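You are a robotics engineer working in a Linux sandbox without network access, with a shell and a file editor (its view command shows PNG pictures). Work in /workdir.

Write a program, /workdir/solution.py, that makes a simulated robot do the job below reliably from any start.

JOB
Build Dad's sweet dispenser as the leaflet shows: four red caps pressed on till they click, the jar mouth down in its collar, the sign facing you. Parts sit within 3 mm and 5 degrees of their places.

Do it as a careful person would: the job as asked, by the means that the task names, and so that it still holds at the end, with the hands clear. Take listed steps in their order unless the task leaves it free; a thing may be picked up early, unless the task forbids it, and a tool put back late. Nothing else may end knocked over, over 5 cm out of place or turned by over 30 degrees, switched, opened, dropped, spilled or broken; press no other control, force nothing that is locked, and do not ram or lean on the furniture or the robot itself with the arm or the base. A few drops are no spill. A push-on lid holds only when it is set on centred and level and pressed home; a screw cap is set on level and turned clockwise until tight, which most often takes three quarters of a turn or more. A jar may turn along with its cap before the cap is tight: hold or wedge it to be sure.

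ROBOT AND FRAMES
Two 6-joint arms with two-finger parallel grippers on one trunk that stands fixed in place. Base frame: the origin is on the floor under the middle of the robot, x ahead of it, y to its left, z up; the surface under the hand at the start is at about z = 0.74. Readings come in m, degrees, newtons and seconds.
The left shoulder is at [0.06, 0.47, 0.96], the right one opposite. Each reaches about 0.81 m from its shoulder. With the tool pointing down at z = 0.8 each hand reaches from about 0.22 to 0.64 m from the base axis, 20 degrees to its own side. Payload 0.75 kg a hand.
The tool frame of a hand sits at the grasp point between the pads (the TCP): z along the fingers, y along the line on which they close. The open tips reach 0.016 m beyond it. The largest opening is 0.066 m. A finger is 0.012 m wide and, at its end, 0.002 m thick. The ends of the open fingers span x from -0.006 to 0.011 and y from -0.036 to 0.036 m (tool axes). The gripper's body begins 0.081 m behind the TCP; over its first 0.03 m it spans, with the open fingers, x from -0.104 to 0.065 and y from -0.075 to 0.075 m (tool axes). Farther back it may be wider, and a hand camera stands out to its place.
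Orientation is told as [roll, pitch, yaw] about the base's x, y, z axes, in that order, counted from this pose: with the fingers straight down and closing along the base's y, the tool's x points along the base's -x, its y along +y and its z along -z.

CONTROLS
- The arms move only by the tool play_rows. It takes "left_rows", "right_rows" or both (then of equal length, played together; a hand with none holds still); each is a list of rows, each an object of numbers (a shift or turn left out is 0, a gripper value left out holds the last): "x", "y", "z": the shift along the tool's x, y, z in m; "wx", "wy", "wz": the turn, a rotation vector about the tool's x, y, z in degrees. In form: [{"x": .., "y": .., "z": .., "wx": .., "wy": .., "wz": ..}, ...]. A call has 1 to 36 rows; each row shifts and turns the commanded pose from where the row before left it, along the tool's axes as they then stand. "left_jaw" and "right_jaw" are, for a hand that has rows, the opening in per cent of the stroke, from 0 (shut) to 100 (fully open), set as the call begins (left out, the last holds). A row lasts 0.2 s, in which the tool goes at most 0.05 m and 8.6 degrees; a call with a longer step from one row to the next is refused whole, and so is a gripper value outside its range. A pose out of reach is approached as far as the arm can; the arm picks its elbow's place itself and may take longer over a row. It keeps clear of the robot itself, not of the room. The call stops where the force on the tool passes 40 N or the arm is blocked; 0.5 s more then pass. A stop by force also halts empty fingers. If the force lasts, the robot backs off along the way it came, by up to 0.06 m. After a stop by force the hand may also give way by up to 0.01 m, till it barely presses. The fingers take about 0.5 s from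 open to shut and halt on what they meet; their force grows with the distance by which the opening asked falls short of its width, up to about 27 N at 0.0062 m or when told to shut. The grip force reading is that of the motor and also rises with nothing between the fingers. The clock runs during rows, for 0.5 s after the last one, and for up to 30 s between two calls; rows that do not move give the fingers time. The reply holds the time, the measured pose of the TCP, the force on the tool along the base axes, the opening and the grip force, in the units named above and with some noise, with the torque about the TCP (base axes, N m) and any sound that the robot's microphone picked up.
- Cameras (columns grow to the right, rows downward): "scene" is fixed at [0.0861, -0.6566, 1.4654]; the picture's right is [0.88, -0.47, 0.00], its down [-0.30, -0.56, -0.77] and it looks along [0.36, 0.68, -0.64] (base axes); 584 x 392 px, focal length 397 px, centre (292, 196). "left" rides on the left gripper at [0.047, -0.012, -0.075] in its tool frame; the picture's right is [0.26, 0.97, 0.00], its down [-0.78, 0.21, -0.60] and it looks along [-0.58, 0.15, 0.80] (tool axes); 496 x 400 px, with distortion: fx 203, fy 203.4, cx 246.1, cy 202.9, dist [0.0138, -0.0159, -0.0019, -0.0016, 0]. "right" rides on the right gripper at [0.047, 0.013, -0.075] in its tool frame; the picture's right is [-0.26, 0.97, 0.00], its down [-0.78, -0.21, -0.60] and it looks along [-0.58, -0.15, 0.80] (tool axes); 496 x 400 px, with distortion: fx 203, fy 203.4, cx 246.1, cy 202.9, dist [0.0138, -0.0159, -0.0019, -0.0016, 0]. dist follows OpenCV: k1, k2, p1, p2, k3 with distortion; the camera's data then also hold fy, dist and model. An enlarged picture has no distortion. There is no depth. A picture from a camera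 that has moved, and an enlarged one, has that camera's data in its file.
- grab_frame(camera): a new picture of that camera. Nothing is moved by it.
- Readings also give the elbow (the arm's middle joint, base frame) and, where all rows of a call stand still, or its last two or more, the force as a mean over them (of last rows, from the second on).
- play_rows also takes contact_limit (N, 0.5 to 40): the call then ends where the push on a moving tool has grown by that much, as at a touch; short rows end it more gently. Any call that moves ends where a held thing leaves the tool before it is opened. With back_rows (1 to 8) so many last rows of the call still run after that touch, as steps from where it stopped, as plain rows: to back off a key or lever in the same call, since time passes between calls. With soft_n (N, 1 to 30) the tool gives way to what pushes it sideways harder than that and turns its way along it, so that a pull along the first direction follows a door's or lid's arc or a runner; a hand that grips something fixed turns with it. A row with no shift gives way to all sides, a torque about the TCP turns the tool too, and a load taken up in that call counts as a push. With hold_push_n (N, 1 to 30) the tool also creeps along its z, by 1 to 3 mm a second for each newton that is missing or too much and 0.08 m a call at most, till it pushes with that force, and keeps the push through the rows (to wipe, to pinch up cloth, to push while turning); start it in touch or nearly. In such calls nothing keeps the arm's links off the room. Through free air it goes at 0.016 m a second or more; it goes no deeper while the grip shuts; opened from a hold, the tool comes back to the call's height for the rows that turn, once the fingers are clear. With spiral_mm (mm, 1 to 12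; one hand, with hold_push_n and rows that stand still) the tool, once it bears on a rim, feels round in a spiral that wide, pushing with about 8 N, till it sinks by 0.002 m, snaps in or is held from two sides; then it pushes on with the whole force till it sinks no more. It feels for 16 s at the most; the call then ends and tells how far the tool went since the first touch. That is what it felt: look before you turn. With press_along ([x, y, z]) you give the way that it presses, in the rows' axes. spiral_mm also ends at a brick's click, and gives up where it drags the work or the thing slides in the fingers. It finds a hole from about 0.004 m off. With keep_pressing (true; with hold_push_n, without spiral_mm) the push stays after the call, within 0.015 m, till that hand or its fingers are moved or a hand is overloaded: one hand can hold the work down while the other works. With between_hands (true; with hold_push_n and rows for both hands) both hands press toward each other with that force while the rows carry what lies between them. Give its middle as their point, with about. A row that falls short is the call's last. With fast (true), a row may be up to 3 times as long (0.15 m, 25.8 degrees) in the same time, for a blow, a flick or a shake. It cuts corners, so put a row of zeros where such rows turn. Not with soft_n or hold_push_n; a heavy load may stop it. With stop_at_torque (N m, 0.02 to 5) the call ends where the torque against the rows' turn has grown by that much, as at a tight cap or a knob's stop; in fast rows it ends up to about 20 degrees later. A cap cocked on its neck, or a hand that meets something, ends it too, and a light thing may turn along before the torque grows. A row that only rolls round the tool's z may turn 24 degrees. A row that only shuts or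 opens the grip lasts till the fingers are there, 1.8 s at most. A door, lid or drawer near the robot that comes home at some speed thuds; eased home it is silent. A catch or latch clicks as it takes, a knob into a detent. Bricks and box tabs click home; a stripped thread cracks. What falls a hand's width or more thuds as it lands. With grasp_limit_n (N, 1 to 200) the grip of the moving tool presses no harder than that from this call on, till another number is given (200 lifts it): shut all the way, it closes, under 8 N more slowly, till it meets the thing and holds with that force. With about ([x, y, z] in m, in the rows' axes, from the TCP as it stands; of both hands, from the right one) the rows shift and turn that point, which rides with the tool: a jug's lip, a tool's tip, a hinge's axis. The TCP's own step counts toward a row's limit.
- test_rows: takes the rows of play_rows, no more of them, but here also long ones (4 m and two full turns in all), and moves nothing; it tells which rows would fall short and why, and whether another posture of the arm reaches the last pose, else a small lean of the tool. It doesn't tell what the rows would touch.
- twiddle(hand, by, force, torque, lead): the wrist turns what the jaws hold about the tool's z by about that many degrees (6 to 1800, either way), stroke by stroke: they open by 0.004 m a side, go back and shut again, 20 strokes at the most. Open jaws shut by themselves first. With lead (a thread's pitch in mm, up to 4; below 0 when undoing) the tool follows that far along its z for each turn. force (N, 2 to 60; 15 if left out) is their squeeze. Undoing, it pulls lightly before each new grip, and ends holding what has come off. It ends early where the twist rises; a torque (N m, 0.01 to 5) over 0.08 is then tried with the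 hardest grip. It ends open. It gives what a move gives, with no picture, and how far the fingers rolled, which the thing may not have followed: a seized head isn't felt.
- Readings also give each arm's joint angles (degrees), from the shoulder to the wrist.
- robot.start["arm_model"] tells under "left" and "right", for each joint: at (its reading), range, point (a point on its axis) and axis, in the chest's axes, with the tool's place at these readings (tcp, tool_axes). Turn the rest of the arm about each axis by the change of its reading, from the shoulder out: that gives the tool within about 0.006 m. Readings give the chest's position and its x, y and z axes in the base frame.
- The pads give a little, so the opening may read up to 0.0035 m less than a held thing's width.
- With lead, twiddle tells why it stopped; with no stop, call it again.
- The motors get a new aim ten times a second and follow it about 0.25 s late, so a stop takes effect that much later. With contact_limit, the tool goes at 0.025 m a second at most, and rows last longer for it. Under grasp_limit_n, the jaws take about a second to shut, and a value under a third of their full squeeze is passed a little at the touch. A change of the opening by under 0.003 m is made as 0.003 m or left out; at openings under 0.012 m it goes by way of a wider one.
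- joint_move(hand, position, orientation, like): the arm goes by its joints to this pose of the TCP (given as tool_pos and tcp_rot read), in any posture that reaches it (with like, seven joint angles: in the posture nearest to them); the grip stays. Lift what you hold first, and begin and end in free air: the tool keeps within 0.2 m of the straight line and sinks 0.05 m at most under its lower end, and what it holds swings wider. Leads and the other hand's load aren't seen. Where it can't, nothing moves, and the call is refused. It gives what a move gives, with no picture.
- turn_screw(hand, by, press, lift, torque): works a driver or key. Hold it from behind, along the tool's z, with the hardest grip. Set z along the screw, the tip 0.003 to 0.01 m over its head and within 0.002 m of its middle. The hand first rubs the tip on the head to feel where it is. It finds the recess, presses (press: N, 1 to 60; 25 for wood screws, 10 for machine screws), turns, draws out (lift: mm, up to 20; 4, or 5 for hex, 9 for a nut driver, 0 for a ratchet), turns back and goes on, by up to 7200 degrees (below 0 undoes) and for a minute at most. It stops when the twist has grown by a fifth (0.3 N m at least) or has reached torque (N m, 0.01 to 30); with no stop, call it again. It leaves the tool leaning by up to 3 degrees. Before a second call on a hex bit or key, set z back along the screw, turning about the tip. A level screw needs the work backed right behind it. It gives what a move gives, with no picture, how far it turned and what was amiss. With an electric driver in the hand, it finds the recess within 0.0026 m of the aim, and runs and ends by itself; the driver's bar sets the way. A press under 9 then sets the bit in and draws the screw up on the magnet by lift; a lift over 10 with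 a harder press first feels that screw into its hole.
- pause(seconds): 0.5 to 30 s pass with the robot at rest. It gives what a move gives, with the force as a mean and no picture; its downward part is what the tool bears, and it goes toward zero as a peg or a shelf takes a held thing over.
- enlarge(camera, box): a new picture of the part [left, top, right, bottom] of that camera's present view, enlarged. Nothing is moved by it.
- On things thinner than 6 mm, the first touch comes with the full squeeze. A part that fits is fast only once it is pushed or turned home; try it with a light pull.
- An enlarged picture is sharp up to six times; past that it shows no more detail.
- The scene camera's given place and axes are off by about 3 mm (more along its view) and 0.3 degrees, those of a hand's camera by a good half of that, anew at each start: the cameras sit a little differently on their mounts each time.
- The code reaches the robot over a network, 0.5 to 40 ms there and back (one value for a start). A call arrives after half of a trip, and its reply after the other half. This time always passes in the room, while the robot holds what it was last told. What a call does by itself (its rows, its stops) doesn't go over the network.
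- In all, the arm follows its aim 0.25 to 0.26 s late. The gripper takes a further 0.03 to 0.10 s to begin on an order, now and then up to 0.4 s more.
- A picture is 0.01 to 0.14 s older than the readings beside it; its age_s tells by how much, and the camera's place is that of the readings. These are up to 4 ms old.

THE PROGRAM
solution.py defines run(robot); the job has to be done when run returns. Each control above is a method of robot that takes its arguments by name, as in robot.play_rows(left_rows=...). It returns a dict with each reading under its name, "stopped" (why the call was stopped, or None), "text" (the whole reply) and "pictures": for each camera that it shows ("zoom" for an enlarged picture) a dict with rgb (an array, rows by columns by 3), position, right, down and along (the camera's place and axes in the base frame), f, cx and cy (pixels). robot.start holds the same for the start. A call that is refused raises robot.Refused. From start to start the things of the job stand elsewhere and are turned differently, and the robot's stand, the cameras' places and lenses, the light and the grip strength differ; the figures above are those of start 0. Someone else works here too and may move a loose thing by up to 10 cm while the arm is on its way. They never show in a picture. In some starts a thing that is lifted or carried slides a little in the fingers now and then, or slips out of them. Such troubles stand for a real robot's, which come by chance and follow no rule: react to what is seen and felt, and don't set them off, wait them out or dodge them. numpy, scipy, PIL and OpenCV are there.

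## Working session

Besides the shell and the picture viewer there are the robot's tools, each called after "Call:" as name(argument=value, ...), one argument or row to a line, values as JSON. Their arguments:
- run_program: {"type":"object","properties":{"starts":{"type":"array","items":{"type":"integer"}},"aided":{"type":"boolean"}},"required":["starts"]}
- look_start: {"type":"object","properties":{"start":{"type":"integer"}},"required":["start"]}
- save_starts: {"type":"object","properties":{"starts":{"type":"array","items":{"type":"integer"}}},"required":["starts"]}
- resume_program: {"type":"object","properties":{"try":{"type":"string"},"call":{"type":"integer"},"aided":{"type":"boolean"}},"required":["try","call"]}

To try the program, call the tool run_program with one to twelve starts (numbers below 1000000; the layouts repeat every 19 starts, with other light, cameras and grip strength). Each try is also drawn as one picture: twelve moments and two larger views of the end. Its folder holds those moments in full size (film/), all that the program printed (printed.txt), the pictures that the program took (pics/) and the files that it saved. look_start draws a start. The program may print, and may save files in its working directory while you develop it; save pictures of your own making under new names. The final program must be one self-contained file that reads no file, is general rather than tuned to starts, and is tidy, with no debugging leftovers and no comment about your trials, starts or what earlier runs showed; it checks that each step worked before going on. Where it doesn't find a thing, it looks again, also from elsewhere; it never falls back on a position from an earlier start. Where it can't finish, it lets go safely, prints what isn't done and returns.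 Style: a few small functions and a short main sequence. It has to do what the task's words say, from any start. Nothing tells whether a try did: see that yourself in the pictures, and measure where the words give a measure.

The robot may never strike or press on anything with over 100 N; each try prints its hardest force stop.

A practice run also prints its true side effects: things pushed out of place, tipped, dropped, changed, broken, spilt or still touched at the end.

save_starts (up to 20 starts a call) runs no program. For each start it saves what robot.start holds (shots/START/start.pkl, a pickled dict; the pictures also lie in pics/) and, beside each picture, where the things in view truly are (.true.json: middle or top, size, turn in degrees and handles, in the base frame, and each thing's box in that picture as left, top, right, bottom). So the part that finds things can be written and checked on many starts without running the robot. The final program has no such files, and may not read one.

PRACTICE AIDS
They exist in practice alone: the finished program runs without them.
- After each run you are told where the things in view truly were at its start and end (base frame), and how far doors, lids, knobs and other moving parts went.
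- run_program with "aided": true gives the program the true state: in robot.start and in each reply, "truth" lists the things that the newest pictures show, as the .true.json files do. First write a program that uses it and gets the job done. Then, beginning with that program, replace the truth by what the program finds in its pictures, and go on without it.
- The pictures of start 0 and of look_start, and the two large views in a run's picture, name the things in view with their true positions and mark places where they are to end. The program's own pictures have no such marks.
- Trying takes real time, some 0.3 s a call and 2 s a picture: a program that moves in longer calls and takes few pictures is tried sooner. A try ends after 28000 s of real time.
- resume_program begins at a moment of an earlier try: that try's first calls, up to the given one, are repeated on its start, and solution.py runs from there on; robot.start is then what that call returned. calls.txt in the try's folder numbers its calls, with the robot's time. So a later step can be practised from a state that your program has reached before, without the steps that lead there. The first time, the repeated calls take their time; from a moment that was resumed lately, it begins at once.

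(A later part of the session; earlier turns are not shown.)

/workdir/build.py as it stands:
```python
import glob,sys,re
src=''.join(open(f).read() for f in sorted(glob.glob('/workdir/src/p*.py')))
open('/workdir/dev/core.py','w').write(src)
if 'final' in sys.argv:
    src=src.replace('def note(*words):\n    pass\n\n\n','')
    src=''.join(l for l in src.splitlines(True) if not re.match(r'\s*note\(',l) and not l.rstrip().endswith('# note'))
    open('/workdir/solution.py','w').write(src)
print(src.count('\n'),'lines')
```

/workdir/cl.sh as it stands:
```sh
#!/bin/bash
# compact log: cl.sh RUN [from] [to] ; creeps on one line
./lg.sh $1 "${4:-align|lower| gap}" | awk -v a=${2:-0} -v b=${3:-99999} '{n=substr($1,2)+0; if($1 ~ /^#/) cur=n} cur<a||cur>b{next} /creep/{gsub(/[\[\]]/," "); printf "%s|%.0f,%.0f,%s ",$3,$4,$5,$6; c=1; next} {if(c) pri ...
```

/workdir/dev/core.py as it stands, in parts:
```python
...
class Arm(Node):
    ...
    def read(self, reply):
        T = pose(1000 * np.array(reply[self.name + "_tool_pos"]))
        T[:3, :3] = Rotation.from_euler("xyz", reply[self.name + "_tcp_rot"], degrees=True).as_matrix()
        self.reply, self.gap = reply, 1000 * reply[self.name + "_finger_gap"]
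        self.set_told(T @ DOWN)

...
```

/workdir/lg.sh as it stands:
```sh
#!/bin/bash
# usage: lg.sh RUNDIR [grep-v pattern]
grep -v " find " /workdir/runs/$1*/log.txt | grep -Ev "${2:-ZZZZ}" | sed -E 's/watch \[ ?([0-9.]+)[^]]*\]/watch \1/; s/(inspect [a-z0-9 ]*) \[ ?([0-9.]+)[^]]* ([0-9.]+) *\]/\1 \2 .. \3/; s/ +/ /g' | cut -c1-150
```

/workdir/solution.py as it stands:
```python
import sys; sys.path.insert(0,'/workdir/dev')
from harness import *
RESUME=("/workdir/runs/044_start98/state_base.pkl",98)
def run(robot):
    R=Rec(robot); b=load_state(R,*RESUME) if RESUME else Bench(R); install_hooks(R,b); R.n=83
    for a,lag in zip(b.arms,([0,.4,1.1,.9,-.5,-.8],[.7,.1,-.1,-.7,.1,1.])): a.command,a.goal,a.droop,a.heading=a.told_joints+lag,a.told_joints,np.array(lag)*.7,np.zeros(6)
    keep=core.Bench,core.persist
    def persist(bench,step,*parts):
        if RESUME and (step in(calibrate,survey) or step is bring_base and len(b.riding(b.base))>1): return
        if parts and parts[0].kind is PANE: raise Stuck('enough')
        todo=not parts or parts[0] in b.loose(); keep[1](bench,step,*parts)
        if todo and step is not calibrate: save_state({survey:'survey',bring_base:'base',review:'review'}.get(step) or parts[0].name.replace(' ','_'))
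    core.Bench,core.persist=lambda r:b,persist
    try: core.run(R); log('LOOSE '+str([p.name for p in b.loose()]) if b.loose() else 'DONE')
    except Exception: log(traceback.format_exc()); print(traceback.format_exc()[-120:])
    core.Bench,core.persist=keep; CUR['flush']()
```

```bash
cd /workdir; python3 sm.py 046 | cut -c1-400; ./cl.sh 046_start98 83 135 "align|in hand" | cut -c1-200;  grep -E "plan " runs/046_start98/log.txt | cut -c1-100; python3 build.py final; python3 -m pyflakes solution.py 2>&1 | head; grep -n "note" solution.py | head
```

```text
046_start98  che#83L <#85 chute is not where it was> rid#98L*v che#128L*v che#166Rv rid#209Rv led#253Lvv drm#314L*v drm#353Rv LOOSE ['acrylic pane', 'back panel', 'top plate', 'cap 1', 'cap 2', 'cap 3', 'cap 4', 'jar', 'dish', 'sign']
#83 plan chute left True 6.9 [ 0 -27.9 22 -110.4 110.4 29.6]
#85 look chute 1.2 [-0.6 0.4 -0.2 -0.4 0 -0.3]
#85 STUCK the chute is not where it was
#98 plan right side board left False 11.0 [ 0 -3 83 127.3 127.3 0 ]
#100 look right side board 9.6 [0 0.7 0 0 0 0.1]
#105 grasp right side board [ 0.1 0.4 -1.6 -0.2 0.1 0 ]
#106 gap 17.3 17.8 [0.5 0.2 0.3]
#112 lower 12.0 [-0.5 2.1 13 -0.1 0.3 -0.4]
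13.0|0,2,13 9.5|-1,3,9.5 3.8|2,0,3.8 3.6|0,0,3.6 2.0|0,0,2 1.8|-1,1,1.8 1.0|-1,0,1.5 0.2|-1,0,1.4 -0.6|-1,0,1.4 -1.4|0,-1,0.8 -2.2|0,-1,0.8 -3.0|0,-1,0.8 -3.8|0,-1,0.9 
#128 plan chute left False 5.2 [ 0 19.1 33.3 -122 -122 -10.7]
#131 look chute 9.9 [ 0.2 1 0.3 -0.1 0 0.1]
#83 plan chute left True 6.9 [   0.   -27.9   22.  -110.4  110.4   29.6]
#98 plan right side board left False 11.0 [  0.   -3.   83.  127.3 127.3   0. ]
#128 plan chute left False 5.2 [   0.    19.1   33.3 -122.  -122.   -10.7]
#166 plan chute right True 0.8 [   0.   -29.9   21.3 -122.  -122.   -10.7]
#209 plan right side board right True 7.0 [  0.   10.4  76.8  97.5 -97.5  45.5]
#253 plan left side board left True 4.2 [   0.    -8.1   80.  -110.4 -110.4  -29.6]
#314 plan drum left False 8.3 [  5.    0.   11.4   0.  170.    0. ]
#353 plan drum right True 6.2 [  7.   0.  11.   0. 180.   0.]
1842 lines
python3.13: No module named pyflakes
```

```bash
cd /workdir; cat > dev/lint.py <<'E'
import ast,re,builtins,collections
src=open('/workdir/solution.py').read(); tree=ast.parse(src)
loads=collections.Counter(n.id for n in ast.walk(tree) if isinstance(n,ast.Name) and isinstance(n.ctx,ast.Load))
attrs=collections.Counter(n.attr for n in ast.walk(tree) if isinstance(n,ast.Attribute) and isinstance(n.ctx,ast.Load))
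glob=set(dir(builtins))
for n in tree.body:
    names=[n.name] if isinstance(n,(ast.FunctionDef,ast.ClassDef)) else [x.id for t in getattr(n,'targets',[]) for x in ast.walk(t) if isinstance(x,ast.Name)] if isinstance(n,ast.Assign) else [a.asname or a.name for a in n.names] if isinstance(n,(ast.Import,ast.ImportFrom)) else []
    for k in names:
        glob.add(k)
        if not loads[k] and k!='run': print('unused global',k)
    if isinstance(n,ast.ClassDef):
        for m in n.body:
            if isinstance(m,ast.FunctionDef) and not attrs[m.name] and m.name!='__init__': print('unused method',m.name)
for n in ast.walk(tree):
    if isinstance(n,ast.Attribute) and isinstance(n.ctx,ast.Store) and not attrs[n.attr]: print('unused attr',n.attr)
tops=[m for n in tree.body for m in (n.body if isinstance(n,ast.ClassDef) else [n]) if isinstance(m,ast.FunctionDef)]
for f in tops:
    st={x.id for x in ast.walk(f) if isinstance(x,ast.Name) and isinstance(x.ctx,ast.Store)}|{a.arg for x in ast.walk(f) if isinstance(x,ast.arguments) for a in x.args+[y for y in (x.vararg,x.kwarg) if y]}|{x.name for x in ast.walk(f) if isinstance(x,(ast.ExceptHandler,ast.FunctionDef)) and x is not f and x.name}
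    ld={x.id for x in ast.walk(f) if isinstance(x,ast.Name) and isinstance(x.ctx,ast.Load)}
    for k in st-ld-{'_','self'}: print('unused local',f.name,k)
    for k in ld-st-glob: print('UNDEFINED',f.name,k)
print(len(tops),'functions, longest',sorted(((f.end_lineno-f.lineno+1,f.name) for f in tops),reverse=True)[:5],'max width',max(map(len,src.splitlines())))
E
python3 dev/lint.py; grep -n "#" solution.py | grep -v -- "-----"
```

```text
179 functions, longest [(28, 'drag'), (27, 'insert'), (26, 'plan_move'), (26, 'fit'), (23, 'rank_poses')] max width 143
225:# Each part's frame is that of the finished dispenser: x to the right, y to the back, z up.
```

Call:
run_program(
  starts=[120,121,122,123,124,125,126,127,128,129],
)

```text
start 120: the program ran to its end; ended at 1624 s after 819 calls; force stops 0; side effects: none; picture: runs/047_start120/film.png
truly, at the start (base frame, m): oak dispenser base middle [0.484, 0.076, 0.759], turned -87.0 degrees; sweet chute middle [0.495, 0.275, 0.765], turned -90.0 degrees; grooved side board middle [0.495, 0.39, 0.816], turned -90.0 degrees; grooved side board middle [0.495, 0.46, 0.816], turned -90.0 degrees; dosing drum middle [0.349, 0.307, 0.773], turned -90.0 degrees; dispenser panel middle [0.53, -0.22, 0.78], turned -90.0 degrees; acrylic pane middle [0.53, -0.312, 0.78], turned -90.0 degrees; collared top plate middle [0.35, -0.14, 0.759], turned -90.0 degrees; upturned glass jar middle [0.308, -0.236, 0.793], turned 68.0 degrees; sweet dish middle [0.35, 0.455, 0.755], turned -90.0 degrees; chalkboard sign middle [0.53, -0.128, 0.773], turned -90.0 degrees; dowel cap middle [0.46, -0.112, 0.754], turned -90.0 degrees; dowel cap middle [0.403, -0.216, 0.754], turned -48.0 degrees; dowel cap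 middle [0.46, -0.172, 0.754], turned -90.0 degrees; dowel cap middle [0.406, -0.292, 0.754], turned -173.0 degrees; woodwork tray middle [0.425, 0.36, 0.759], turned -90.0 degrees
truly, at the end (base frame, m): oak dispenser base middle [0.362, 0.044, 0.759], turned -90.0 degrees; sweet chute middle [0.387, 0.045, 0.789], turned -90.0 degrees; grooved side board middle [0.387, 0.079, 0.824], turned -90.0 degrees; grooved side board middle [0.387, 0.01, 0.824], turned 90.0 degrees; dosing drum middle [0.387, 0.036, 0.844], turned -89.0 degrees; dispenser panel middle [0.42, 0.045, 0.84], turned -90.0 degrees; acrylic pane middle [0.353, 0.044, 0.84], turned -90.0 degrees; collared top plate middle [0.386, 0.045, 0.883], turned -90.0 degrees; upturned glass jar middle [0.385, 0.045, 0.929], turned 1.0 degrees; sweet dish middle [0.311, 0.043, 0.774], turned -16.0 degrees; chalkboard sign middle [0.3, -0.021, 0.783], turned -89.0 degrees; dowel cap middle [0.367, 0.01, 0.89], turned -31.0 degrees; dowel cap middle [0.407, 0.011, 0.89], turned -122.0 degrees; dowel cap middle [0.367, 0.079, 0.89], turned 134.0 degrees; dowel cap middle [0.407, 0.079, 0.89], turned -6.0 degrees; woodwork tray middle [0.424, 0.36, 0.759], turned -90.0 degrees
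The dispenser is built.

start 121: the program ran to its end; ended at 1531 s after 790 calls; force stops 0; side effects: none; picture: runs/047_start121/film.png
truly, at the start (base frame, m): oak dispenser base middle [0.426, -0.079, 0.759], turned -95.0 degrees; sweet chute middle [0.452, 0.13, 0.765], turned -89.0 degrees; grooved side board middle [0.45, 0.245, 0.816], turned -89.0 degrees; grooved side board middle [0.448, 0.315, 0.816], turned -89.0 degrees; dosing drum middle [0.306, 0.16, 0.773], turned -89.0 degrees; dispenser panel middle [0.48, -0.37, 0.78], turned -90.0 degrees; acrylic pane middle [0.48, -0.462, 0.78], turned -90.0 degrees; collared top plate middle [0.3, -0.29, 0.759], turned -90.0 degrees; upturned glass jar middle [0.286, -0.485, 0.793], turned 28.0 degrees; sweet dish middle [0.327, 0.321, 0.755], turned -107.0 degrees; chalkboard sign middle [0.48, -0.278, 0.773], turned -90.0 degrees; dowel cap middle [0.41, -0.262, 0.754], turned -90.0 degrees; dowel cap middle [0.336, -0.367, 0.754], turned 124.0 degrees; dowel cap middle [0.41, -0.322, 0.754], turned -90.0 degrees; dowel cap middle [0.337, -0.427, 0.754], turned -82.0 degrees; woodwork tray middle [0.38, 0.214, 0.759], turned -89.0 degrees
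truly, at the end (base frame, m): oak dispenser base middle [0.363, -0.052, 0.759], turned -89.0 degrees; sweet chute middle [0.388, -0.052, 0.789], turned -89.0 degrees; grooved side board middle [0.388, -0.018, 0.824], turned -89.0 degrees; grooved side board middle [0.389, -0.086, 0.824], turned 91.0 degrees; dosing drum middle [0.388, -0.059, 0.844], turned -89.0 degrees; acrylic pane middle [0.354, -0.052, 0.84], turned 91.0 degrees; collared top plate middle [0.388, -0.051, 0.883], turned 91.0 degrees; upturned glass jar middle [0.387, -0.051, 0.929], turned 1.0 degrees; sweet dish middle [0.312, -0.054, 0.774], turned 179.0 degrees; chalkboard sign middle [0.302, -0.119, 0.783], turned -90.0 degrees; dowel cap middle [0.409, -0.086, 0.89], turned -148.0 degrees; dowel cap middle [0.408, -0.017, 0.89], turned 34.0 degrees; dowel cap middle [0.369, -0.086, 0.89], turned 166.0 degrees; dowel cap middle [0.368, -0.018, 0.89], turned 160.0 degrees; fittings tray middle [0.375, -0.37, 0.751], turned -90.0 degrees; woodwork tray middle [0.38, 0.214, 0.759], turned -89.0 degrees
The dispenser is built.

start 122: the program ran to its end; ended at 1968 s after 949 calls; force stops 0; side effects: none; picture: runs/047_start122/film.png
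truly, at the start (base frame, m): oak dispenser base middle [0.47, 0.083, 0.759], turned -90.0 degrees; sweet chute middle [0.495, 0.275, 0.765], turned -90.0 degrees; grooved side board middle [0.495, 0.39, 0.816], turned -90.0 degrees; grooved side board middle [0.495, 0.46, 0.816], turned -90.0 degrees; dosing drum middle [0.349, 0.307, 0.773], turned -90.0 degrees; dispenser panel middle [0.53, -0.22, 0.78], turned -90.0 degrees; acrylic pane middle [0.53, -0.312, 0.78], turned -90.0 degrees; collared top plate middle [0.35, -0.14, 0.759], turned -90.0 degrees; upturned glass jar middle [0.346, -0.312, 0.793], turned 76.0 degrees; sweet dish middle [0.383, 0.466, 0.755], turned -174.0 degrees; chalkboard sign middle [0.53, -0.128, 0.773], turned -90.0 degrees; dowel cap middle [0.46, -0.112, 0.754], turned -90.0 degrees; dowel cap middle [0.418, -0.199, 0.754], turned -15.0 degrees; dowel cap middle [0.46, -0.172, 0.754], turned -90.0 degrees; dowel cap middle [0.455, -0.261, 0.754], turned 7.0 degrees; fittings tray middle [0.425, -0.22, 0.751], turned -90.0 degrees
truly, at the end (base frame, m): oak dispenser base middle [0.364, 0.053, 0.759], turned -87.0 degrees; sweet chute middle [0.389, 0.054, 0.789], turned -87.0 degrees; grooved side board middle [0.39, 0.02, 0.824], turned 93.0 degrees; grooved side board middle [0.387, 0.088, 0.824], turned -87.0 degrees; dosing drum middle [0.389, 0.045, 0.844], turned -87.0 degrees; dispenser panel middle [0.423, 0.055, 0.84], turned -87.0 degrees; acrylic pane middle [0.355, 0.052, 0.84], turned -87.0 degrees; collared top plate middle [0.388, 0.054, 0.883], turned -87.0 degrees; upturned glass jar middle [0.386, 0.053, 0.929], turned 3.0 degrees; sweet dish middle [0.312, 0.049, 0.774], turned 67.0 degrees; chalkboard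 sign middle [0.305, -0.017, 0.783], turned -88.0 degrees; dowel cap middle [0.37, 0.019, 0.89], turned -30.0 degrees; dowel cap middle [0.407, 0.088, 0.89], turned 142.0 degrees; dowel cap middle [0.41, 0.02, 0.89], turned -72.0 degrees; dowel cap middle [0.367, 0.087, 0.89], turned -137.0 degrees; woodwork tray middle [0.43, 0.336, 0.759], turned -91.0 degrees
Mishap: the drum is not where it was
Mishap: the dish is not where it was
The dispenser is built.

start 123: the program ran to its end; ended at 1532 s after 824 calls; force stops 0; side effects: none; picture: runs/047_start123/film.png
truly, at the start (base frame, m): oak dispenser base middle [0.462, -0.077, 0.759], turned 156.0 degrees; sweet chute middle [0.495, 0.125, 0.765], turned -90.0 degrees; grooved side board middle [0.495, 0.24, 0.816], turned -90.0 degrees; grooved side board middle [0.495, 0.31, 0.816], turned -90.0 degrees; dosing drum middle [0.349, 0.157, 0.773], turned -90.0 degrees; dispenser panel middle [0.53, -0.37, 0.78], turned -90.0 degrees; acrylic pane middle [0.53, -0.462, 0.78], turned -90.0 degrees; collared top plate middle [0.353, -0.302, 0.759], turned 81.0 degrees; upturned glass jar middle [0.322, -0.462, 0.793], turned -161.0 degrees; sweet dish middle [0.376, 0.33, 0.755], turned -33.0 degrees; chalkboard sign middle [0.53, -0.278, 0.773], turned -90.0 degrees; dowel cap middle [0.46, -0.262, 0.754], turned -90.0 degrees; dowel cap middle [0.405, -0.422, 0.754], turned -123.0 degrees; dowel cap middle [0.46, -0.322, 0.754], turned -90.0 degrees; dowel cap middle [0.43, -0.381, 0.754], turned -69.0 degrees; woodwork tray middle [0.425, 0.21, 0.759], turned -90.0 degrees
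truly, at the end (base frame, m): oak dispenser base middle [0.36, -0.051, 0.759], turned -89.0 degrees; sweet chute middle [0.385, -0.051, 0.789], turned -89.0 degrees; grooved side board middle [0.384, -0.016, 0.824], turned -89.0 degrees; grooved side board middle [0.386, -0.084, 0.824], turned 91.0 degrees; dosing drum middle [0.385, -0.058, 0.844], turned -89.0 degrees; acrylic pane middle [0.351, -0.051, 0.84], turned 91.0 degrees; collared top plate middle [0.384, -0.05, 0.883], turned -89.0 degrees; upturned glass jar middle [0.383, -0.05, 0.929], turned -178.0 degrees; sweet dish middle [0.31, -0.052, 0.774], turned 44.0 degrees; chalkboard sign middle [0.299, -0.119, 0.783], turned -89.0 degrees; dowel cap middle [0.366, -0.085, 0.89], turned 61.0 degrees; dowel cap middle [0.364, -0.017, 0.89], turned 103.0 degrees; dowel cap middle [0.406, -0.084, 0.89], turned 105.0 degrees; dowel cap middle [0.404, -0.016, 0.89], turned 83.0 degrees; fittings tray middle [0.425, -0.37, 0.751], turned -90.0 degrees
The dispenser is built.

start 124: the program ran to its end; ended at 1789 s after 896 calls; force stops 0; side effects: none; picture: runs/047_start124/film.png
truly, at the start (base frame, m): oak dispenser base middle [0.604, -0.049, 0.759], turned -93.0 degrees; sweet chute middle [0.598, 0.178, 0.765], turned -88.0 degrees; grooved side board middle [0.595, 0.293, 0.816], turned -88.0 degrees; grooved side board middle [0.593, 0.363, 0.816], turned -88.0 degrees; dosing drum middle [0.451, 0.207, 0.773], turned -88.0 degrees; dispenser panel middle [0.63, -0.32, 0.78], turned -90.0 degrees; acrylic pane middle [0.63, -0.412, 0.78], turned -90.0 degrees; collared top plate middle [0.45, -0.24, 0.759], turned -90.0 degrees; upturned glass jar middle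 [0.454, -0.411, 0.793], turned 96.0 degrees; sweet dish middle [0.453, 0.324, 0.755], turned -139.0 degrees; chalkboard sign middle [0.63, -0.228, 0.773], turned -90.0 degrees; dowel cap middle [0.56, -0.212, 0.754], turned -90.0 degrees; dowel cap middle [0.486, -0.32, 0.754], turned -112.0 degrees; dowel cap middle [0.56, -0.272, 0.754], turned -90.0 degrees; dowel cap middle [0.523, -0.356, 0.754], turned 116.0 degrees; woodwork tray middle [0.525, 0.261, 0.759], turned -88.0 degrees
truly, at the end (base frame, m): oak dispenser base middle [0.412, -0.006, 0.759], turned -93.0 degrees; sweet chute middle [0.436, -0.007, 0.789], turned -93.0 degrees; grooved side board middle [0.435, -0.041, 0.824], turned 87.0 degrees; grooved side board middle [0.438, 0.027, 0.824], turned -93.0 degrees; dosing drum middle [0.436, -0.014, 0.844], turned -93.0 degrees; acrylic pane middle [0.403, -0.006, 0.84], turned -93.0 degrees; collared top plate middle [0.437, -0.008, 0.883], turned 87.0 degrees; upturned glass jar middle [0.436, -0.008, 0.929], turned 86.0 degrees; sweet dish middle [0.36, -0.002, 0.774], turned 142.0 degrees; chalkboard sign middle [0.346, -0.068, 0.783], turned -94.0 degrees; dowel cap middle [0.415, -0.04, 0.89], turned -35.0 degrees; dowel cap middle [0.454, -0.042, 0.89], turned 35.0 degrees; dowel cap middle [0.418, 0.028, 0.89], turned 161.0 degrees; dowel cap middle [0.458, 0.026, 0.89], turned 8.0 degrees
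Mishap: the left arm was stopped: stopped in row 7 (left hand): the held thing left the tool; the commanded pose is now the measured one
The dispenser is built.

start 125: the program ran to its end; ended at 1831 s after 909 calls; force stops 0; side effects: none; picture: runs/047_start125/film.png
truly, at the start (base frame, m): oak dispenser base middle [0.458, -0.021, 0.759], turned 79.0 degrees; sweet chute middle [0.496, 0.178, 0.765], turned -89.0 degrees; grooved side board middle [0.494, 0.293, 0.816], turned -89.0 degrees; grooved side board middle [0.494, 0.363, 0.816], turned -89.0 degrees; dosing drum middle [0.35, 0.209, 0.773], turned -89.0 degrees; dispenser panel middle [0.53, -0.32, 0.78], turned -90.0 degrees; acrylic pane middle [0.53, -0.412, 0.78], turned -90.0 degrees; collared top plate middle [0.35, -0.24, 0.759], turned -90.0 degrees; upturned glass jar middle [0.343, -0.339, 0.793], turned -40.0 degrees; sweet dish middle [0.366, 0.367, 0.755], turned -70.0 degrees; chalkboard sign middle [0.53, -0.228, 0.773], turned -90.0 degrees; dowel cap middle [0.46, -0.212, 0.754], turned -90.0 degrees; dowel cap middle [0.413, -0.379, 0.754], turned 141.0 degrees; dowel cap middle [0.46, -0.272, 0.754], turned -90.0 degrees; dowel cap middle [0.459, -0.371, 0.754], turned -73.0 degrees; woodwork tray middle [0.425, 0.262, 0.759], turned -89.0 degrees
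truly, at the end (base frame, m): oak dispenser base middle [0.366, -0.007, 0.759], turned -91.0 degrees; sweet chute middle [0.392, -0.008, 0.789], turned -91.0 degrees; grooved side board middle [0.392, 0.027, 0.824], turned -91.0 degrees; grooved side board middle [0.391, -0.041, 0.824], turned 89.0 degrees; dosing drum middle [0.391, -0.015, 0.844], turned -91.0 degrees; acrylic pane middle [0.358, -0.007, 0.84], turned 89.0 degrees; collared top plate middle [0.391, -0.007, 0.883], turned 89.0 degrees; upturned glass jar middle [0.391, -0.005, 0.929], turned 89.0 degrees; sweet dish middle [0.315, -0.005, 0.774], turned 64.0 degrees; chalkboard sign middle [0.304, -0.072, 0.783], turned -91.0 degrees; dowel cap middle [0.371, -0.041, 0.89], turned 56.0 degrees; dowel cap middle [0.411, -0.042, 0.89], turned 155.0 degrees; dowel cap middle [0.372, 0.027, 0.89], turned -167.0 degrees; dowel cap middle [0.412, 0.026, 0.89], turned 92.0 degrees; fittings tray middle [0.425, -0.32, 0.751], turned -90.0 degrees; woodwork tray middle [0.425, 0.262, 0.759], turned -89.0 degrees
The dispenser is built.

start 126: the program ran to its end; ended at 1520 s after 768 calls; force stops 0; side effects: none; picture: runs/047_start126/film.png
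truly, at the start (base frame, m): oak dispenser base middle [0.514, 0.015, 0.759], turned -94.0 degrees; sweet chute middle [0.495, 0.225, 0.765], turned -90.0 degrees; grooved side board middle [0.495, 0.34, 0.816], turned -90.0 degrees; grooved side board middle [0.495, 0.41, 0.816], turned -90.0 degrees; dosing drum middle [0.349, 0.257, 0.773], turned -90.0 degrees; dispenser panel middle [0.524, -0.275, 0.78], turned -89.0 degrees; acrylic pane middle [0.526, -0.367, 0.78], turned -89.0 degrees; collared top plate middle [0.335, -0.23, 0.759], turned 86.0 degrees; upturned glass jar middle [0.304, -0.333, 0.793], turned -69.0 degrees; sweet dish middle [0.35, 0.405, 0.755], turned -90.0 degrees; chalkboard sign middle [0.523, -0.183, 0.773], turned -89.0 degrees; dowel cap middle [0.452, -0.169, 0.754], turned -89.0 degrees; dowel cap middle [0.44, -0.285, 0.754], turned -62.0 degrees; dowel cap middle [0.453, -0.229, 0.754], turned -89.0 degrees; dowel cap middle [0.387, -0.306, 0.754], turned -75.0 degrees; fittings tray middle [0.419, -0.277, 0.751], turned -89.0 degrees
truly, at the end (base frame, m): oak dispenser base middle [0.359, 0.016, 0.759], turned -90.0 degrees; sweet chute middle [0.384, 0.016, 0.789], turned -90.0 degrees; grooved side board middle [0.384, -0.018, 0.824], turned 90.0 degrees; grooved side board middle [0.384, 0.05, 0.824], turned -90.0 degrees; dosing drum middle [0.384, 0.009, 0.844], turned -90.0 degrees; dispenser panel middle [0.418, 0.016, 0.84], turned -90.0 degrees; acrylic pane middle [0.351, 0.016, 0.84], turned 90.0 degrees; collared top plate middle [0.383, 0.016, 0.883], turned -90.0 degrees; upturned glass jar middle [0.384, 0.016, 0.929], turned -89.0 degrees; sweet dish middle [0.308, 0.017, 0.774], turned -134.0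 degrees; chalkboard sign middle [0.297, -0.05, 0.783], turned -90.0 degrees; dowel cap middle [0.364, -0.018, 0.89], turned 165.0 degrees; dowel cap middle [0.364, 0.05, 0.89], turned -125.0 degrees; dowel cap middle [0.404, -0.018, 0.89], turned 32.0 degrees; dowel cap middle [0.404, 0.05, 0.89], turned 177.0 degrees; woodwork tray middle [0.423, 0.31, 0.759], turned -90.0 degrees
The dispenser is built.

start 127: the program ran to its end; ended at 1634 s after 824 calls; force stops 0; side effects: none; picture: runs/047_start127/film.png
truly, at the start (base frame, m): oak dispenser base middle [0.519, 0.018, 0.759], turned -76.0 degrees; sweet chute middle [0.546, 0.23, 0.765], turned -90.0 degrees; grooved side board middle [0.546, 0.345, 0.816], turned -90.0 degrees; grooved side board middle [0.545, 0.415, 0.816], turned -90.0 degrees; dosing drum middle [0.4, 0.262, 0.773], turned -90.0 degrees; dispenser panel middle [0.58, -0.27, 0.78], turned -90.0 degrees; acrylic pane middle [0.58, -0.362, 0.78], turned -90.0 degrees; collared top plate middle [0.425, -0.217, 0.759], turned -136.0 degrees; upturned glass jar middle [0.358, -0.377, 0.793], turned -109.0 degrees; sweet dish middle [0.434, 0.393, 0.755], turned 18.0 degrees; chalkboard sign middle [0.58, -0.178, 0.773], turned -90.0 degrees; dowel cap middle [0.51, -0.162, 0.754], turned -90.0 degrees; dowel cap middle [0.435, -0.367, 0.754], turned 148.0 degrees; dowel cap middle [0.51, -0.222, 0.754], turned -90.0 degrees; dowel cap middle [0.478, -0.338, 0.754], turned -23.0 degrees; fittings tray middle [0.475, -0.27, 0.751], turned -90.0 degrees
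truly, at the end (base frame, m): oak dispenser base middle [0.371, 0.014, 0.759], turned -89.0 degrees; sweet chute middle [0.397, 0.014, 0.789], turned -89.0 degrees; grooved side board middle [0.396, -0.019, 0.824], turned 91.0 degrees; grooved side board middle [0.395, 0.049, 0.824], turned -89.0 degrees; dosing drum middle [0.396, 0.008, 0.844], turned -89.0 degrees; acrylic pane middle [0.362, 0.014, 0.84], turned -89.0 degrees; collared top plate middle [0.396, 0.015, 0.883], turned -89.0 degrees; upturned glass jar middle [0.395, 0.015, 0.929], turned -179.0 degrees; sweet dish middle [0.32, 0.014, 0.774], turned 154.0 degrees; chalkboard sign middle [0.31, -0.053, 0.783], turned -89.0 degrees; dowel cap middle [0.376, -0.02, 0.89], turned -33.0 degrees; dowel cap middle [0.416, -0.019, 0.89], turned 60.0 degrees; dowel cap middle [0.375, 0.048, 0.89], turned 152.0 degrees; dowel cap middle [0.415, 0.049, 0.89], turned 160.0 degrees
Mishap: the top plate is not where it was
The dispenser is built.

start 128: the program ran to its end; ended at 1634 s after 849 calls; force stops 0; side effects: none; picture: runs/047_start128/film.png
truly, at the start (base frame, m): oak dispenser base middle [0.414, -0.008, 0.759], turned -171.0 degrees; sweet chute middle [0.447, 0.175, 0.765], turned -89.0 degrees; grooved side board middle [0.446, 0.29, 0.816], turned -89.0 degrees; grooved side board middle [0.446, 0.36, 0.816], turned -89.0 degrees; dosing drum middle [0.301, 0.206, 0.773], turned -89.0 degrees; dispenser panel middle [0.48, -0.32, 0.78], turned -90.0 degrees; collared top plate middle [0.3, -0.24, 0.759], turned -90.0 degrees; upturned glass jar middle [0.314, -0.44, 0.793], turned 1.0 degrees; sweet dish middle [0.288, 0.329, 0.755], turned 9.0 degrees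; chalkboard sign middle [0.48, -0.228, 0.773], turned -90.0 degrees; dowel cap middle [0.41, -0.212, 0.754], turned -90.0 degrees; dowel cap middle [0.376, -0.392, 0.754], turned -114.0 degrees; dowel cap middle [0.41, -0.272, 0.754], turned -90.0 degrees; dowel cap middle [0.372, -0.329, 0.754], turned 36.0 degrees; fittings tray middle [0.375, -0.32, 0.751], turned -90.0 degrees; sweet dispenser leaflet middle [0.659, -0.108, 0.873], turned -89.0 degrees
truly, at the end (base frame, m): oak dispenser base middle [0.349, 0.001, 0.759], turned -89.0 degrees; sweet chute middle [0.374, 0.001, 0.789], turned -89.0 degrees; grooved side board middle [0.374, -0.033, 0.824], turned 91.0 degrees; grooved side board middle [0.373, 0.036, 0.824], turned -89.0 degrees; dosing drum middle [0.373, -0.007, 0.844], turned -89.0 degrees; dispenser panel middle [0.408, 0.002, 0.84], turned -89.0 degrees; acrylic pane middle [0.34, 0.001, 0.84], turned 91.0 degrees; collared top plate middle [0.373, 0.001, 0.883], turned 91.0 degrees; upturned glass jar middle [0.371, 0.0, 0.929], turned 2.0 degrees; sweet dish middle [0.297, -0.001, 0.774], turned 101.0 degrees; chalkboard sign middle [0.287, -0.066, 0.783], turned -89.0 degrees; dowel cap middle [0.354, -0.033, 0.89], turned 30.0 degrees; dowel cap middle [0.394, -0.032, 0.89], turned 97.0 degrees; dowel cap middle [0.353, 0.035, 0.89], turned 151.0 degrees; dowel cap middle [0.393, 0.036, 0.89], turned 172.0 degrees; fittings tray middle [0.375, -0.32, 0.751], turned -90.0 degrees
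Mishap: the top plate is not where it was
The dispenser is built.

start 129: the program ran to its end; ended at 1689 s after 850 calls; force stops 0; side effects: none; picture: runs/047_start129/film.png
truly, at the start (base frame, m): oak dispenser base middle [0.516, 0.011, 0.759], turned 15.0 degrees; sweet chute middle [0.545, 0.225, 0.765], turned -90.0 degrees; grooved side board middle [0.545, 0.34, 0.816], turned -90.0 degrees; grooved side board middle [0.545, 0.41, 0.816], turned -90.0 degrees; dosing drum middle [0.399, 0.257, 0.773], turned -90.0 degrees; dispenser panel middle [0.577, -0.282, 0.78], turned -94.0 degrees; acrylic pane middle [0.57, -0.374, 0.78], turned -94.0 degrees; collared top plate middle [0.403, -0.19, 0.759], turned -94.0 degrees; upturned glass jar middle [0.397, -0.275, 0.793], turned -4.0 degrees; sweet dish middle [0.419, 0.377, 0.755], turned -20.0 degrees; chalkboard sign middle [0.583, -0.19, 0.773], turned -94.0 degrees; dowel cap middle [0.514, -0.169, 0.754], turned -94.0 degrees; dowel cap middle [0.462, -0.299, 0.754], turned -12.0 degrees; dowel cap middle [0.51, -0.229, 0.754], turned -94.0 degrees; dowel cap middle [0.506, -0.289, 0.754], turned -94.0 degrees; fittings tray middle [0.472, -0.275, 0.751], turned -94.0 degrees
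truly, at the end (base frame, m): oak dispenser base middle [0.357, 0.008, 0.759], turned -93.0 degrees; sweet chute middle [0.382, 0.006, 0.789], turned -94.0 degrees; grooved side board middle [0.384, 0.041, 0.824], turned -94.0 degrees; grooved side board middle [0.38, -0.027, 0.824], turned 86.0 degrees; dosing drum middle [0.381, 0.0, 0.844], turned -93.0 degrees; acrylic pane middle [0.348, 0.009, 0.84], turned 87.0 degrees; collared top plate middle [0.381, 0.008, 0.883], turned 87.0 degrees; upturned glass jar middle [0.382, 0.008, 0.929], turned -2.0 degrees; sweet dish middle [0.306, 0.011, 0.774], turned 50.0 degrees; chalkboard sign middle [0.292, -0.053, 0.783], turned -93.0 degrees; dowel cap middle [0.36, -0.026, 0.89], turned -145.0 degrees; dowel cap middle [0.404, 0.04, 0.89], turned -77.0 degrees; dowel cap middle [0.364, 0.042, 0.89], turned 126.0 degrees; dowel cap middle [0.4, -0.028, 0.89], turned -98.0 degrees; woodwork tray middle [0.475, 0.31, 0.759], turned -90.0 degrees
The dispenser is built.
```

```bash
cd /workdir; cp solution.py solution_047.py; cp -r src src_bak_047; cmp solution.py runs/047_start120/solution.py && echo same; ls runs/047_start122 runs/047_start122/film; ls runs/047_start122/pics | wc -l; ls runs/047_start122/pics | tail -5; cat runs/047_start122/printed.txt
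```

```text
same
runs/047_start122:
calls.txt
film
film.png
pics
printed.txt
solution.py

runs/047_start122/film:
00_0s.png
01_67s.png
02_140s.png
03_222s.png
04_311s.png
05_480s.png
06_671s.png
07_979s.png
08_1147s.png
09_1417s.png
10_1656s.png
11_1968s.png
438
992_zoom.png
996_zoom.json
996_zoom.png
998_zoom.json
998_zoom.png
Mishap: the drum is not where it was
Mishap: the dish is not where it was
The dispenser is built.
```

View /workdir/runs/047_start122/film.png

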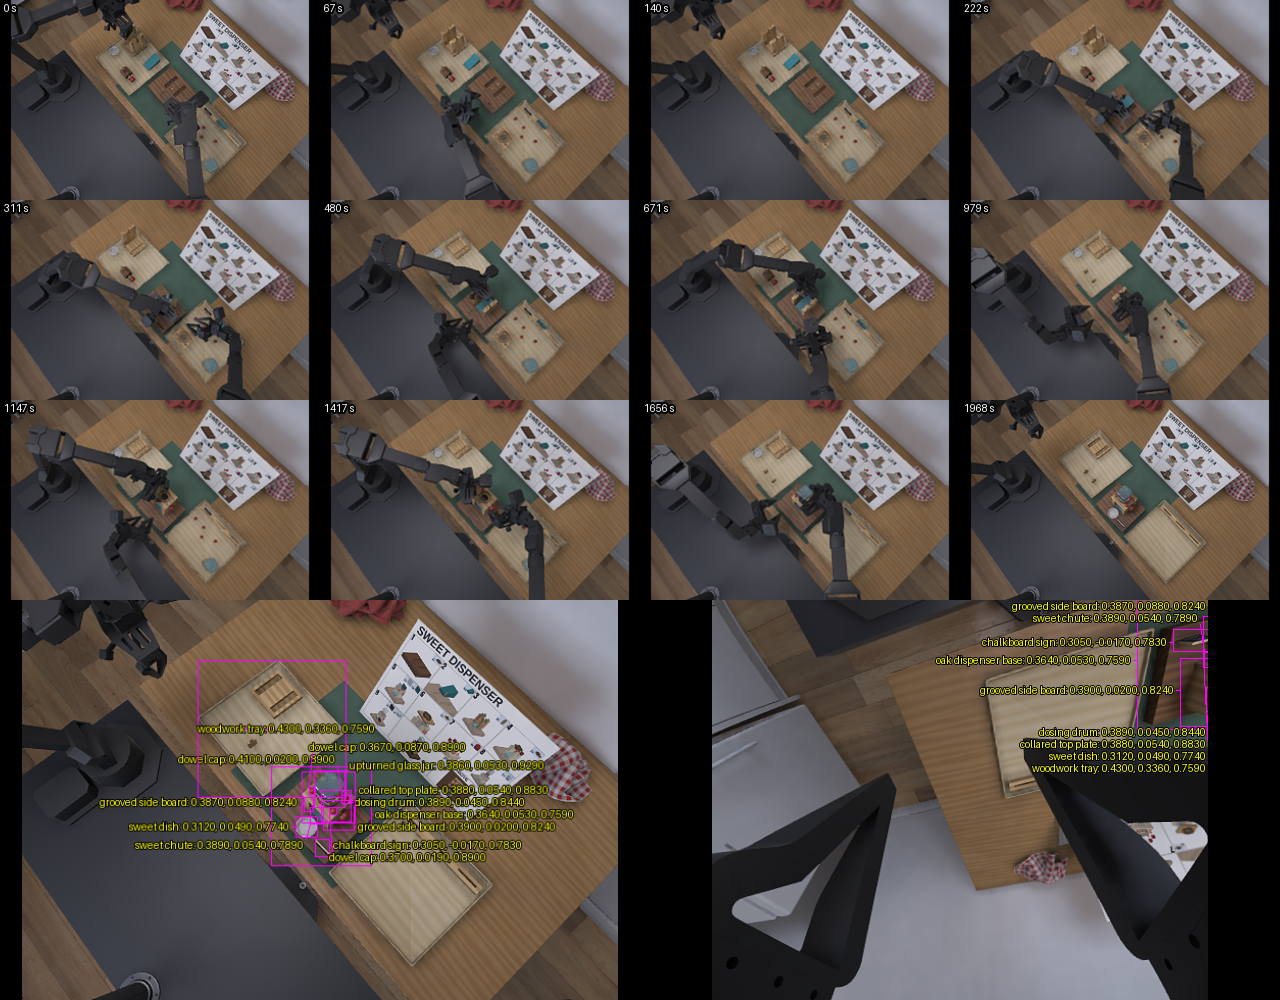

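```bash
cd /workdir; cat > /tmp/m47.py <<'E'
import numpy as np
D={
120:dict(base=(362,44,759,-90),chute=(387,45,789,-90),b=[(387,79,824,-90),(387,10,824,90)],drum=(387,36,844,-89),panel=(420,45,840,-90),pane=(353,44,840,-90),plate=(386,45,883,-90),jar=(385,45,929,1),dish=(311,43,774),sign=(300,-21,783,-89),caps=[(367,10,890),(407,11,890),(367,79,890),(407,79,890)]),
121:dict(base=(363,-52,759,-89),chute=(388,-52,789,-89),b=[(388,-18,824,-89),(389,-86,824,91)],drum=(388,-59,844,-89),pane=(354,-52,840,91),plate=(388,-51,883,91),jar=(387,-51,929,1),dish=(312,-54,774),sign=(302,-119,783,-90),caps=[(409,-86,890),(408,-17,890),(369,-86,890),(368,-18,890)]),
122:dict(base=(364,53,759,-87),chute=(389,54,789,-87),b=[(387,88,824,-87),(390,20,824,93)],drum=(389,45,844,-87),panel=(423,55,840,-87),pane=(355,52,840,-87),plate=(388,54,883,-87),jar=(386,53,929,3),dish=(312,49,774),sign=(305,-17,783,-88),caps=[(370,19,890),(407,88,890),(410,20,890),(367,87,890)]),
123:dict(base=(360,-51,759,-89),chute=(385,-51,789,-89),b=[(384,-16,824,-89),(386,-84,824,91)],drum=(385,-58,844,-89),pane=(351,-51,840,91),plate=(384,-50,883,-89),jar=(383,-50,929,-178),dish=(310,-52,774),sign=(299,-119,783,-89),caps=[(366,-85,890),(364,-17,890),(406,-84,890),(404,-16,890)]),
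124:dict(base=(412,-6,759,-93),chute=(436,-7,789,-93),b=[(438,27,824,-93),(435,-41,824,87)],drum=(436,-14,844,-93),pane=(403,-6,840,-93),plate=(437,-8,883,87),jar=(436,-8,929,86),dish=(360,-2,774),sign=(346,-68,783,-94),caps=[(415,-40,890),(454,-42,890),(418,28,890),(458,26,890)]),
125:dict(base=(366,-7,759,-91),chute=(392,-8,789,-91),b=[(392,27,824,-91),(391,-41,824,89)],drum=(391,-15,844,-91),pane=(358,-7,840,89),plate=(391,-7,883,89),jar=(391,-5,929,89),dish=(315,-5,774),sign=(304,-72,783,-91),caps=[(371,-41,890),(411,-42,890),(372,27,890),(412,26,890)]),
126:dict(base=(359,16,759,-90),chute=(384,16,789,-90),b=[(384,50,824,-90),(384,-18,824,90)],drum=(384,9,844,-90),panel=(418,16,840,-90),pane=(351,16,840,90),plate=(383,16,883,-90),jar=(384,16,929,-89),dish=(308,17,774),sign=(297,-50,783,-90),caps=[(364,-18,890),(364,50,890),(404,-18,890),(404,50,890)]),
127:dict(base=(371,14,759,-89),chute=(397,14,789,-89),b=[(395,49,824,-89),(396,-19,824,91)],drum=(396,8,844,-89),pane=(362,14,840,-89),plate=(396,15,883,-89),jar=(395,15,929,-179),dish=(320,14,774),sign=(310,-53,783,-89),caps=[(376,-20,890),(416,-19,890),(375,48,890),(415,49,890)]),
128:dict(base=(349,1,759,-89),chute=(374,1,789,-89),b=[(373,36,824,-89),(374,-33,824,91)],drum=(373,-7,844,-89),panel=(408,2,840,-89),pane=(340,1,840,91),plate=(373,1,883,91),jar=(371,0,929,2),dish=(297,-1,774),sign=(287,-66,783,-89),caps=[(354,-33,890),(394,-32,890),(353,35,890),(393,36,890)]),
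129:dict(base=(357,8,759,-93),chute=(382,6,789,-94),b=[(384,41,824,-94),(380,-27,824,86)],drum=(381,0,844,-93),pane=(348,9,840,87),plate=(381,8,883,87),jar=(382,8,929,-2),dish=(306,11,774),sign=(292,-53,783,-93),caps=[(360,-26,890),(404,40,890),(364,42,890),(400,-28,890)])}
S=dict(chute=(0,25,360),drum=(7.5,25,360),panel=(0,59.2,180),pane=(0,-9.2,180),plate=(0,25,180),jar=(0,25,90),dish=(0,-51,0),sign=(66,-62,360))
for s,d in D.items():
    bx,by,_,a=d['base']; c,n=np.cos(np.radians(a)),np.sin(np.radians(a)); L=lambda p:np.array([c*(p[0]-bx)+n*(p[1]-by),-n*(p[0]-bx)+c*(p[1]-by)])
    o={k:L(d[k])-S[k][:2] for k in S if k in d}; t=[abs((d[k][3]-a+S[k][2]/2)%S[k][2]-S[k][2]/2) for k in S if k in d and S[k][2]]
    t+=[abs((d['b'][0][3]-a+180)%360-180),abs((d['b'][1][3]-a)%360-180)]
    ob=max(np.hypot(*(L(p)-q)) for p,q in zip(d['b'],((-34,25),(34,25)))); oc=max(min(np.hypot(*(L(p)-q)) for p in d['caps']) for q in((-34,5),(-34,45),(34,5),(34,45)))
    print(s,' '.join('%s %.1f'%(k,np.hypot(*v)) for k,v in o.items()),'boards %.1f caps %.1f turn %d'%(ob,oc,max(t)),'| jar-plate',(L(d['jar'])-L(d['plate'])).round(1))
E
python3 /tmp/m47.py; grep -n enlarge runs/047_start122/calls.txt | awk '$2>330 && $2<620' | cut -d: -f2 | awk '{printf "%s@%s ",$1,$2}'; echo; ls runs/047_start122/pics | grep png | awk -F_ '$1>190 && $1<330' | tr '\n' ' '; grep -c . runs/047_start122/calls.txt; head -3 runs/047_start122/calls.txt; grep -i -c snap runs/047_start12*/calls.txt
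```

```text
120 chute 1.0 drum 0.5 panel 1.6 pane 0.2 plate 1.4 jar 2.2 dish 1.0 sign 1.0 boards 1.0 caps 1.0 turn 1 | jar-plate [ 0. -1.]
121 chute 0.4 drum 0.1 pane 0.3 plate 0.6 jar 1.1 dish 1.1 sign 0.2 boards 0.7 caps 0.9 turn 1 | jar-plate [-0. -1.]
122 chute 0.3 drum 1.9 panel 1.1 pane 0.6 plate 1.0 jar 3.2 dish 1.7 sign 1.0 boards 0.8 caps 1.6 turn 1 | jar-plate [ 0.9 -2. ]
123 chute 0.4 drum 0.1 pane 0.3 plate 1.1 jar 2.1 dish 1.0 sign 0.9 boards 0.7 caps 0.5 turn 1 | jar-plate [-0. -1.]
124 chute 1.0 drum 1.0 pane 0.5 plate 0.7 jar 1.2 dish 1.7 sign 0.9 boards 0.8 caps 1.2 turn 1 | jar-plate [ 0.1 -1. ]
125 chute 1.2 drum 0.1 pane 1.2 plate 0.4 jar 2.4 dish 1.1 sign 1.1 boards 0.7 caps 0.6 turn 0 | jar-plate [-2. -0.]
126 chute 0.0 drum 0.5 panel 0.2 pane 1.2 plate 1.0 jar 0.0 dish 1.0 sign 0.0 boards 0.0 caps 0.0 turn 1 | jar-plate [0. 1.]
127 chute 1.1 drum 1.1 pane 0.3 plate 0.6 jar 1.1 dish 0.9 sign 0.2 boards 0.8 caps 0.6 turn 0 | jar-plate [-0. -1.]
128 chute 0.4 drum 1.5 panel 0.2 pane 0.3 plate 1.1 jar 3.3 dish 1.5 sign 1.2 boards 0.7 caps 0.6 turn 1 | jar-plate [ 1. -2.]
129 chute 0.7 drum 1.0 pane 0.6 plate 1.6 jar 1.3 dish 0.3 sign 1.7 boards 0.4 caps 0.5 turn 1 | jar-plate [-0.1  1. ]
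166@341.4 167@341.4 172@348.3 173@348.3 176@360.0 186@381.4 187@381.4 189@384.6 190@384.7 204@418.8 205@418.8 209@423.9 210@424.0 219@468.6 220@468.6 225@481.6 226@481.6 228@484.0 229@484.0 246@532.0 247@532.0 251@537.0 252@537.1 275@613.5 276@613.5 
195_zoom.png 196_zoom.png 202_zoom.png 203_zoom.png 206_zoom.png 217_zoom.png 218_zoom.png 221_zoom.png 222_zoom.png 237_zoom.png 238_zoom.png 242_zoom.png 243_zoom.png 254_zoom.png 255_zoom.png 261_zoom.png 262_zoom.png 264_zoom.png 265_zoom.png 283_zoom.png 284_zoom.png 289_zoom.png 290_zoom.png 315_zoom.png 316_zoom.png 320_zoom.png 321_zoom.png 323_zoom.png 324_zoom.png 329_zoom.png 949
1 2.8 s play_rows
2 7.1 s play_rows
3 11.2 s play_rows
runs/047_start120/calls.txt:0
runs/047_start121/calls.txt:0
runs/047_start122/calls.txt:0
runs/047_start123/calls.txt:0
runs/047_start124/calls.txt:0
runs/047_start125/calls.txt:0
runs/047_start126/calls.txt:0
runs/047_start127/calls.txt:0
runs/047_start128/calls.txt:0
runs/047_start129/calls.txt:0
```

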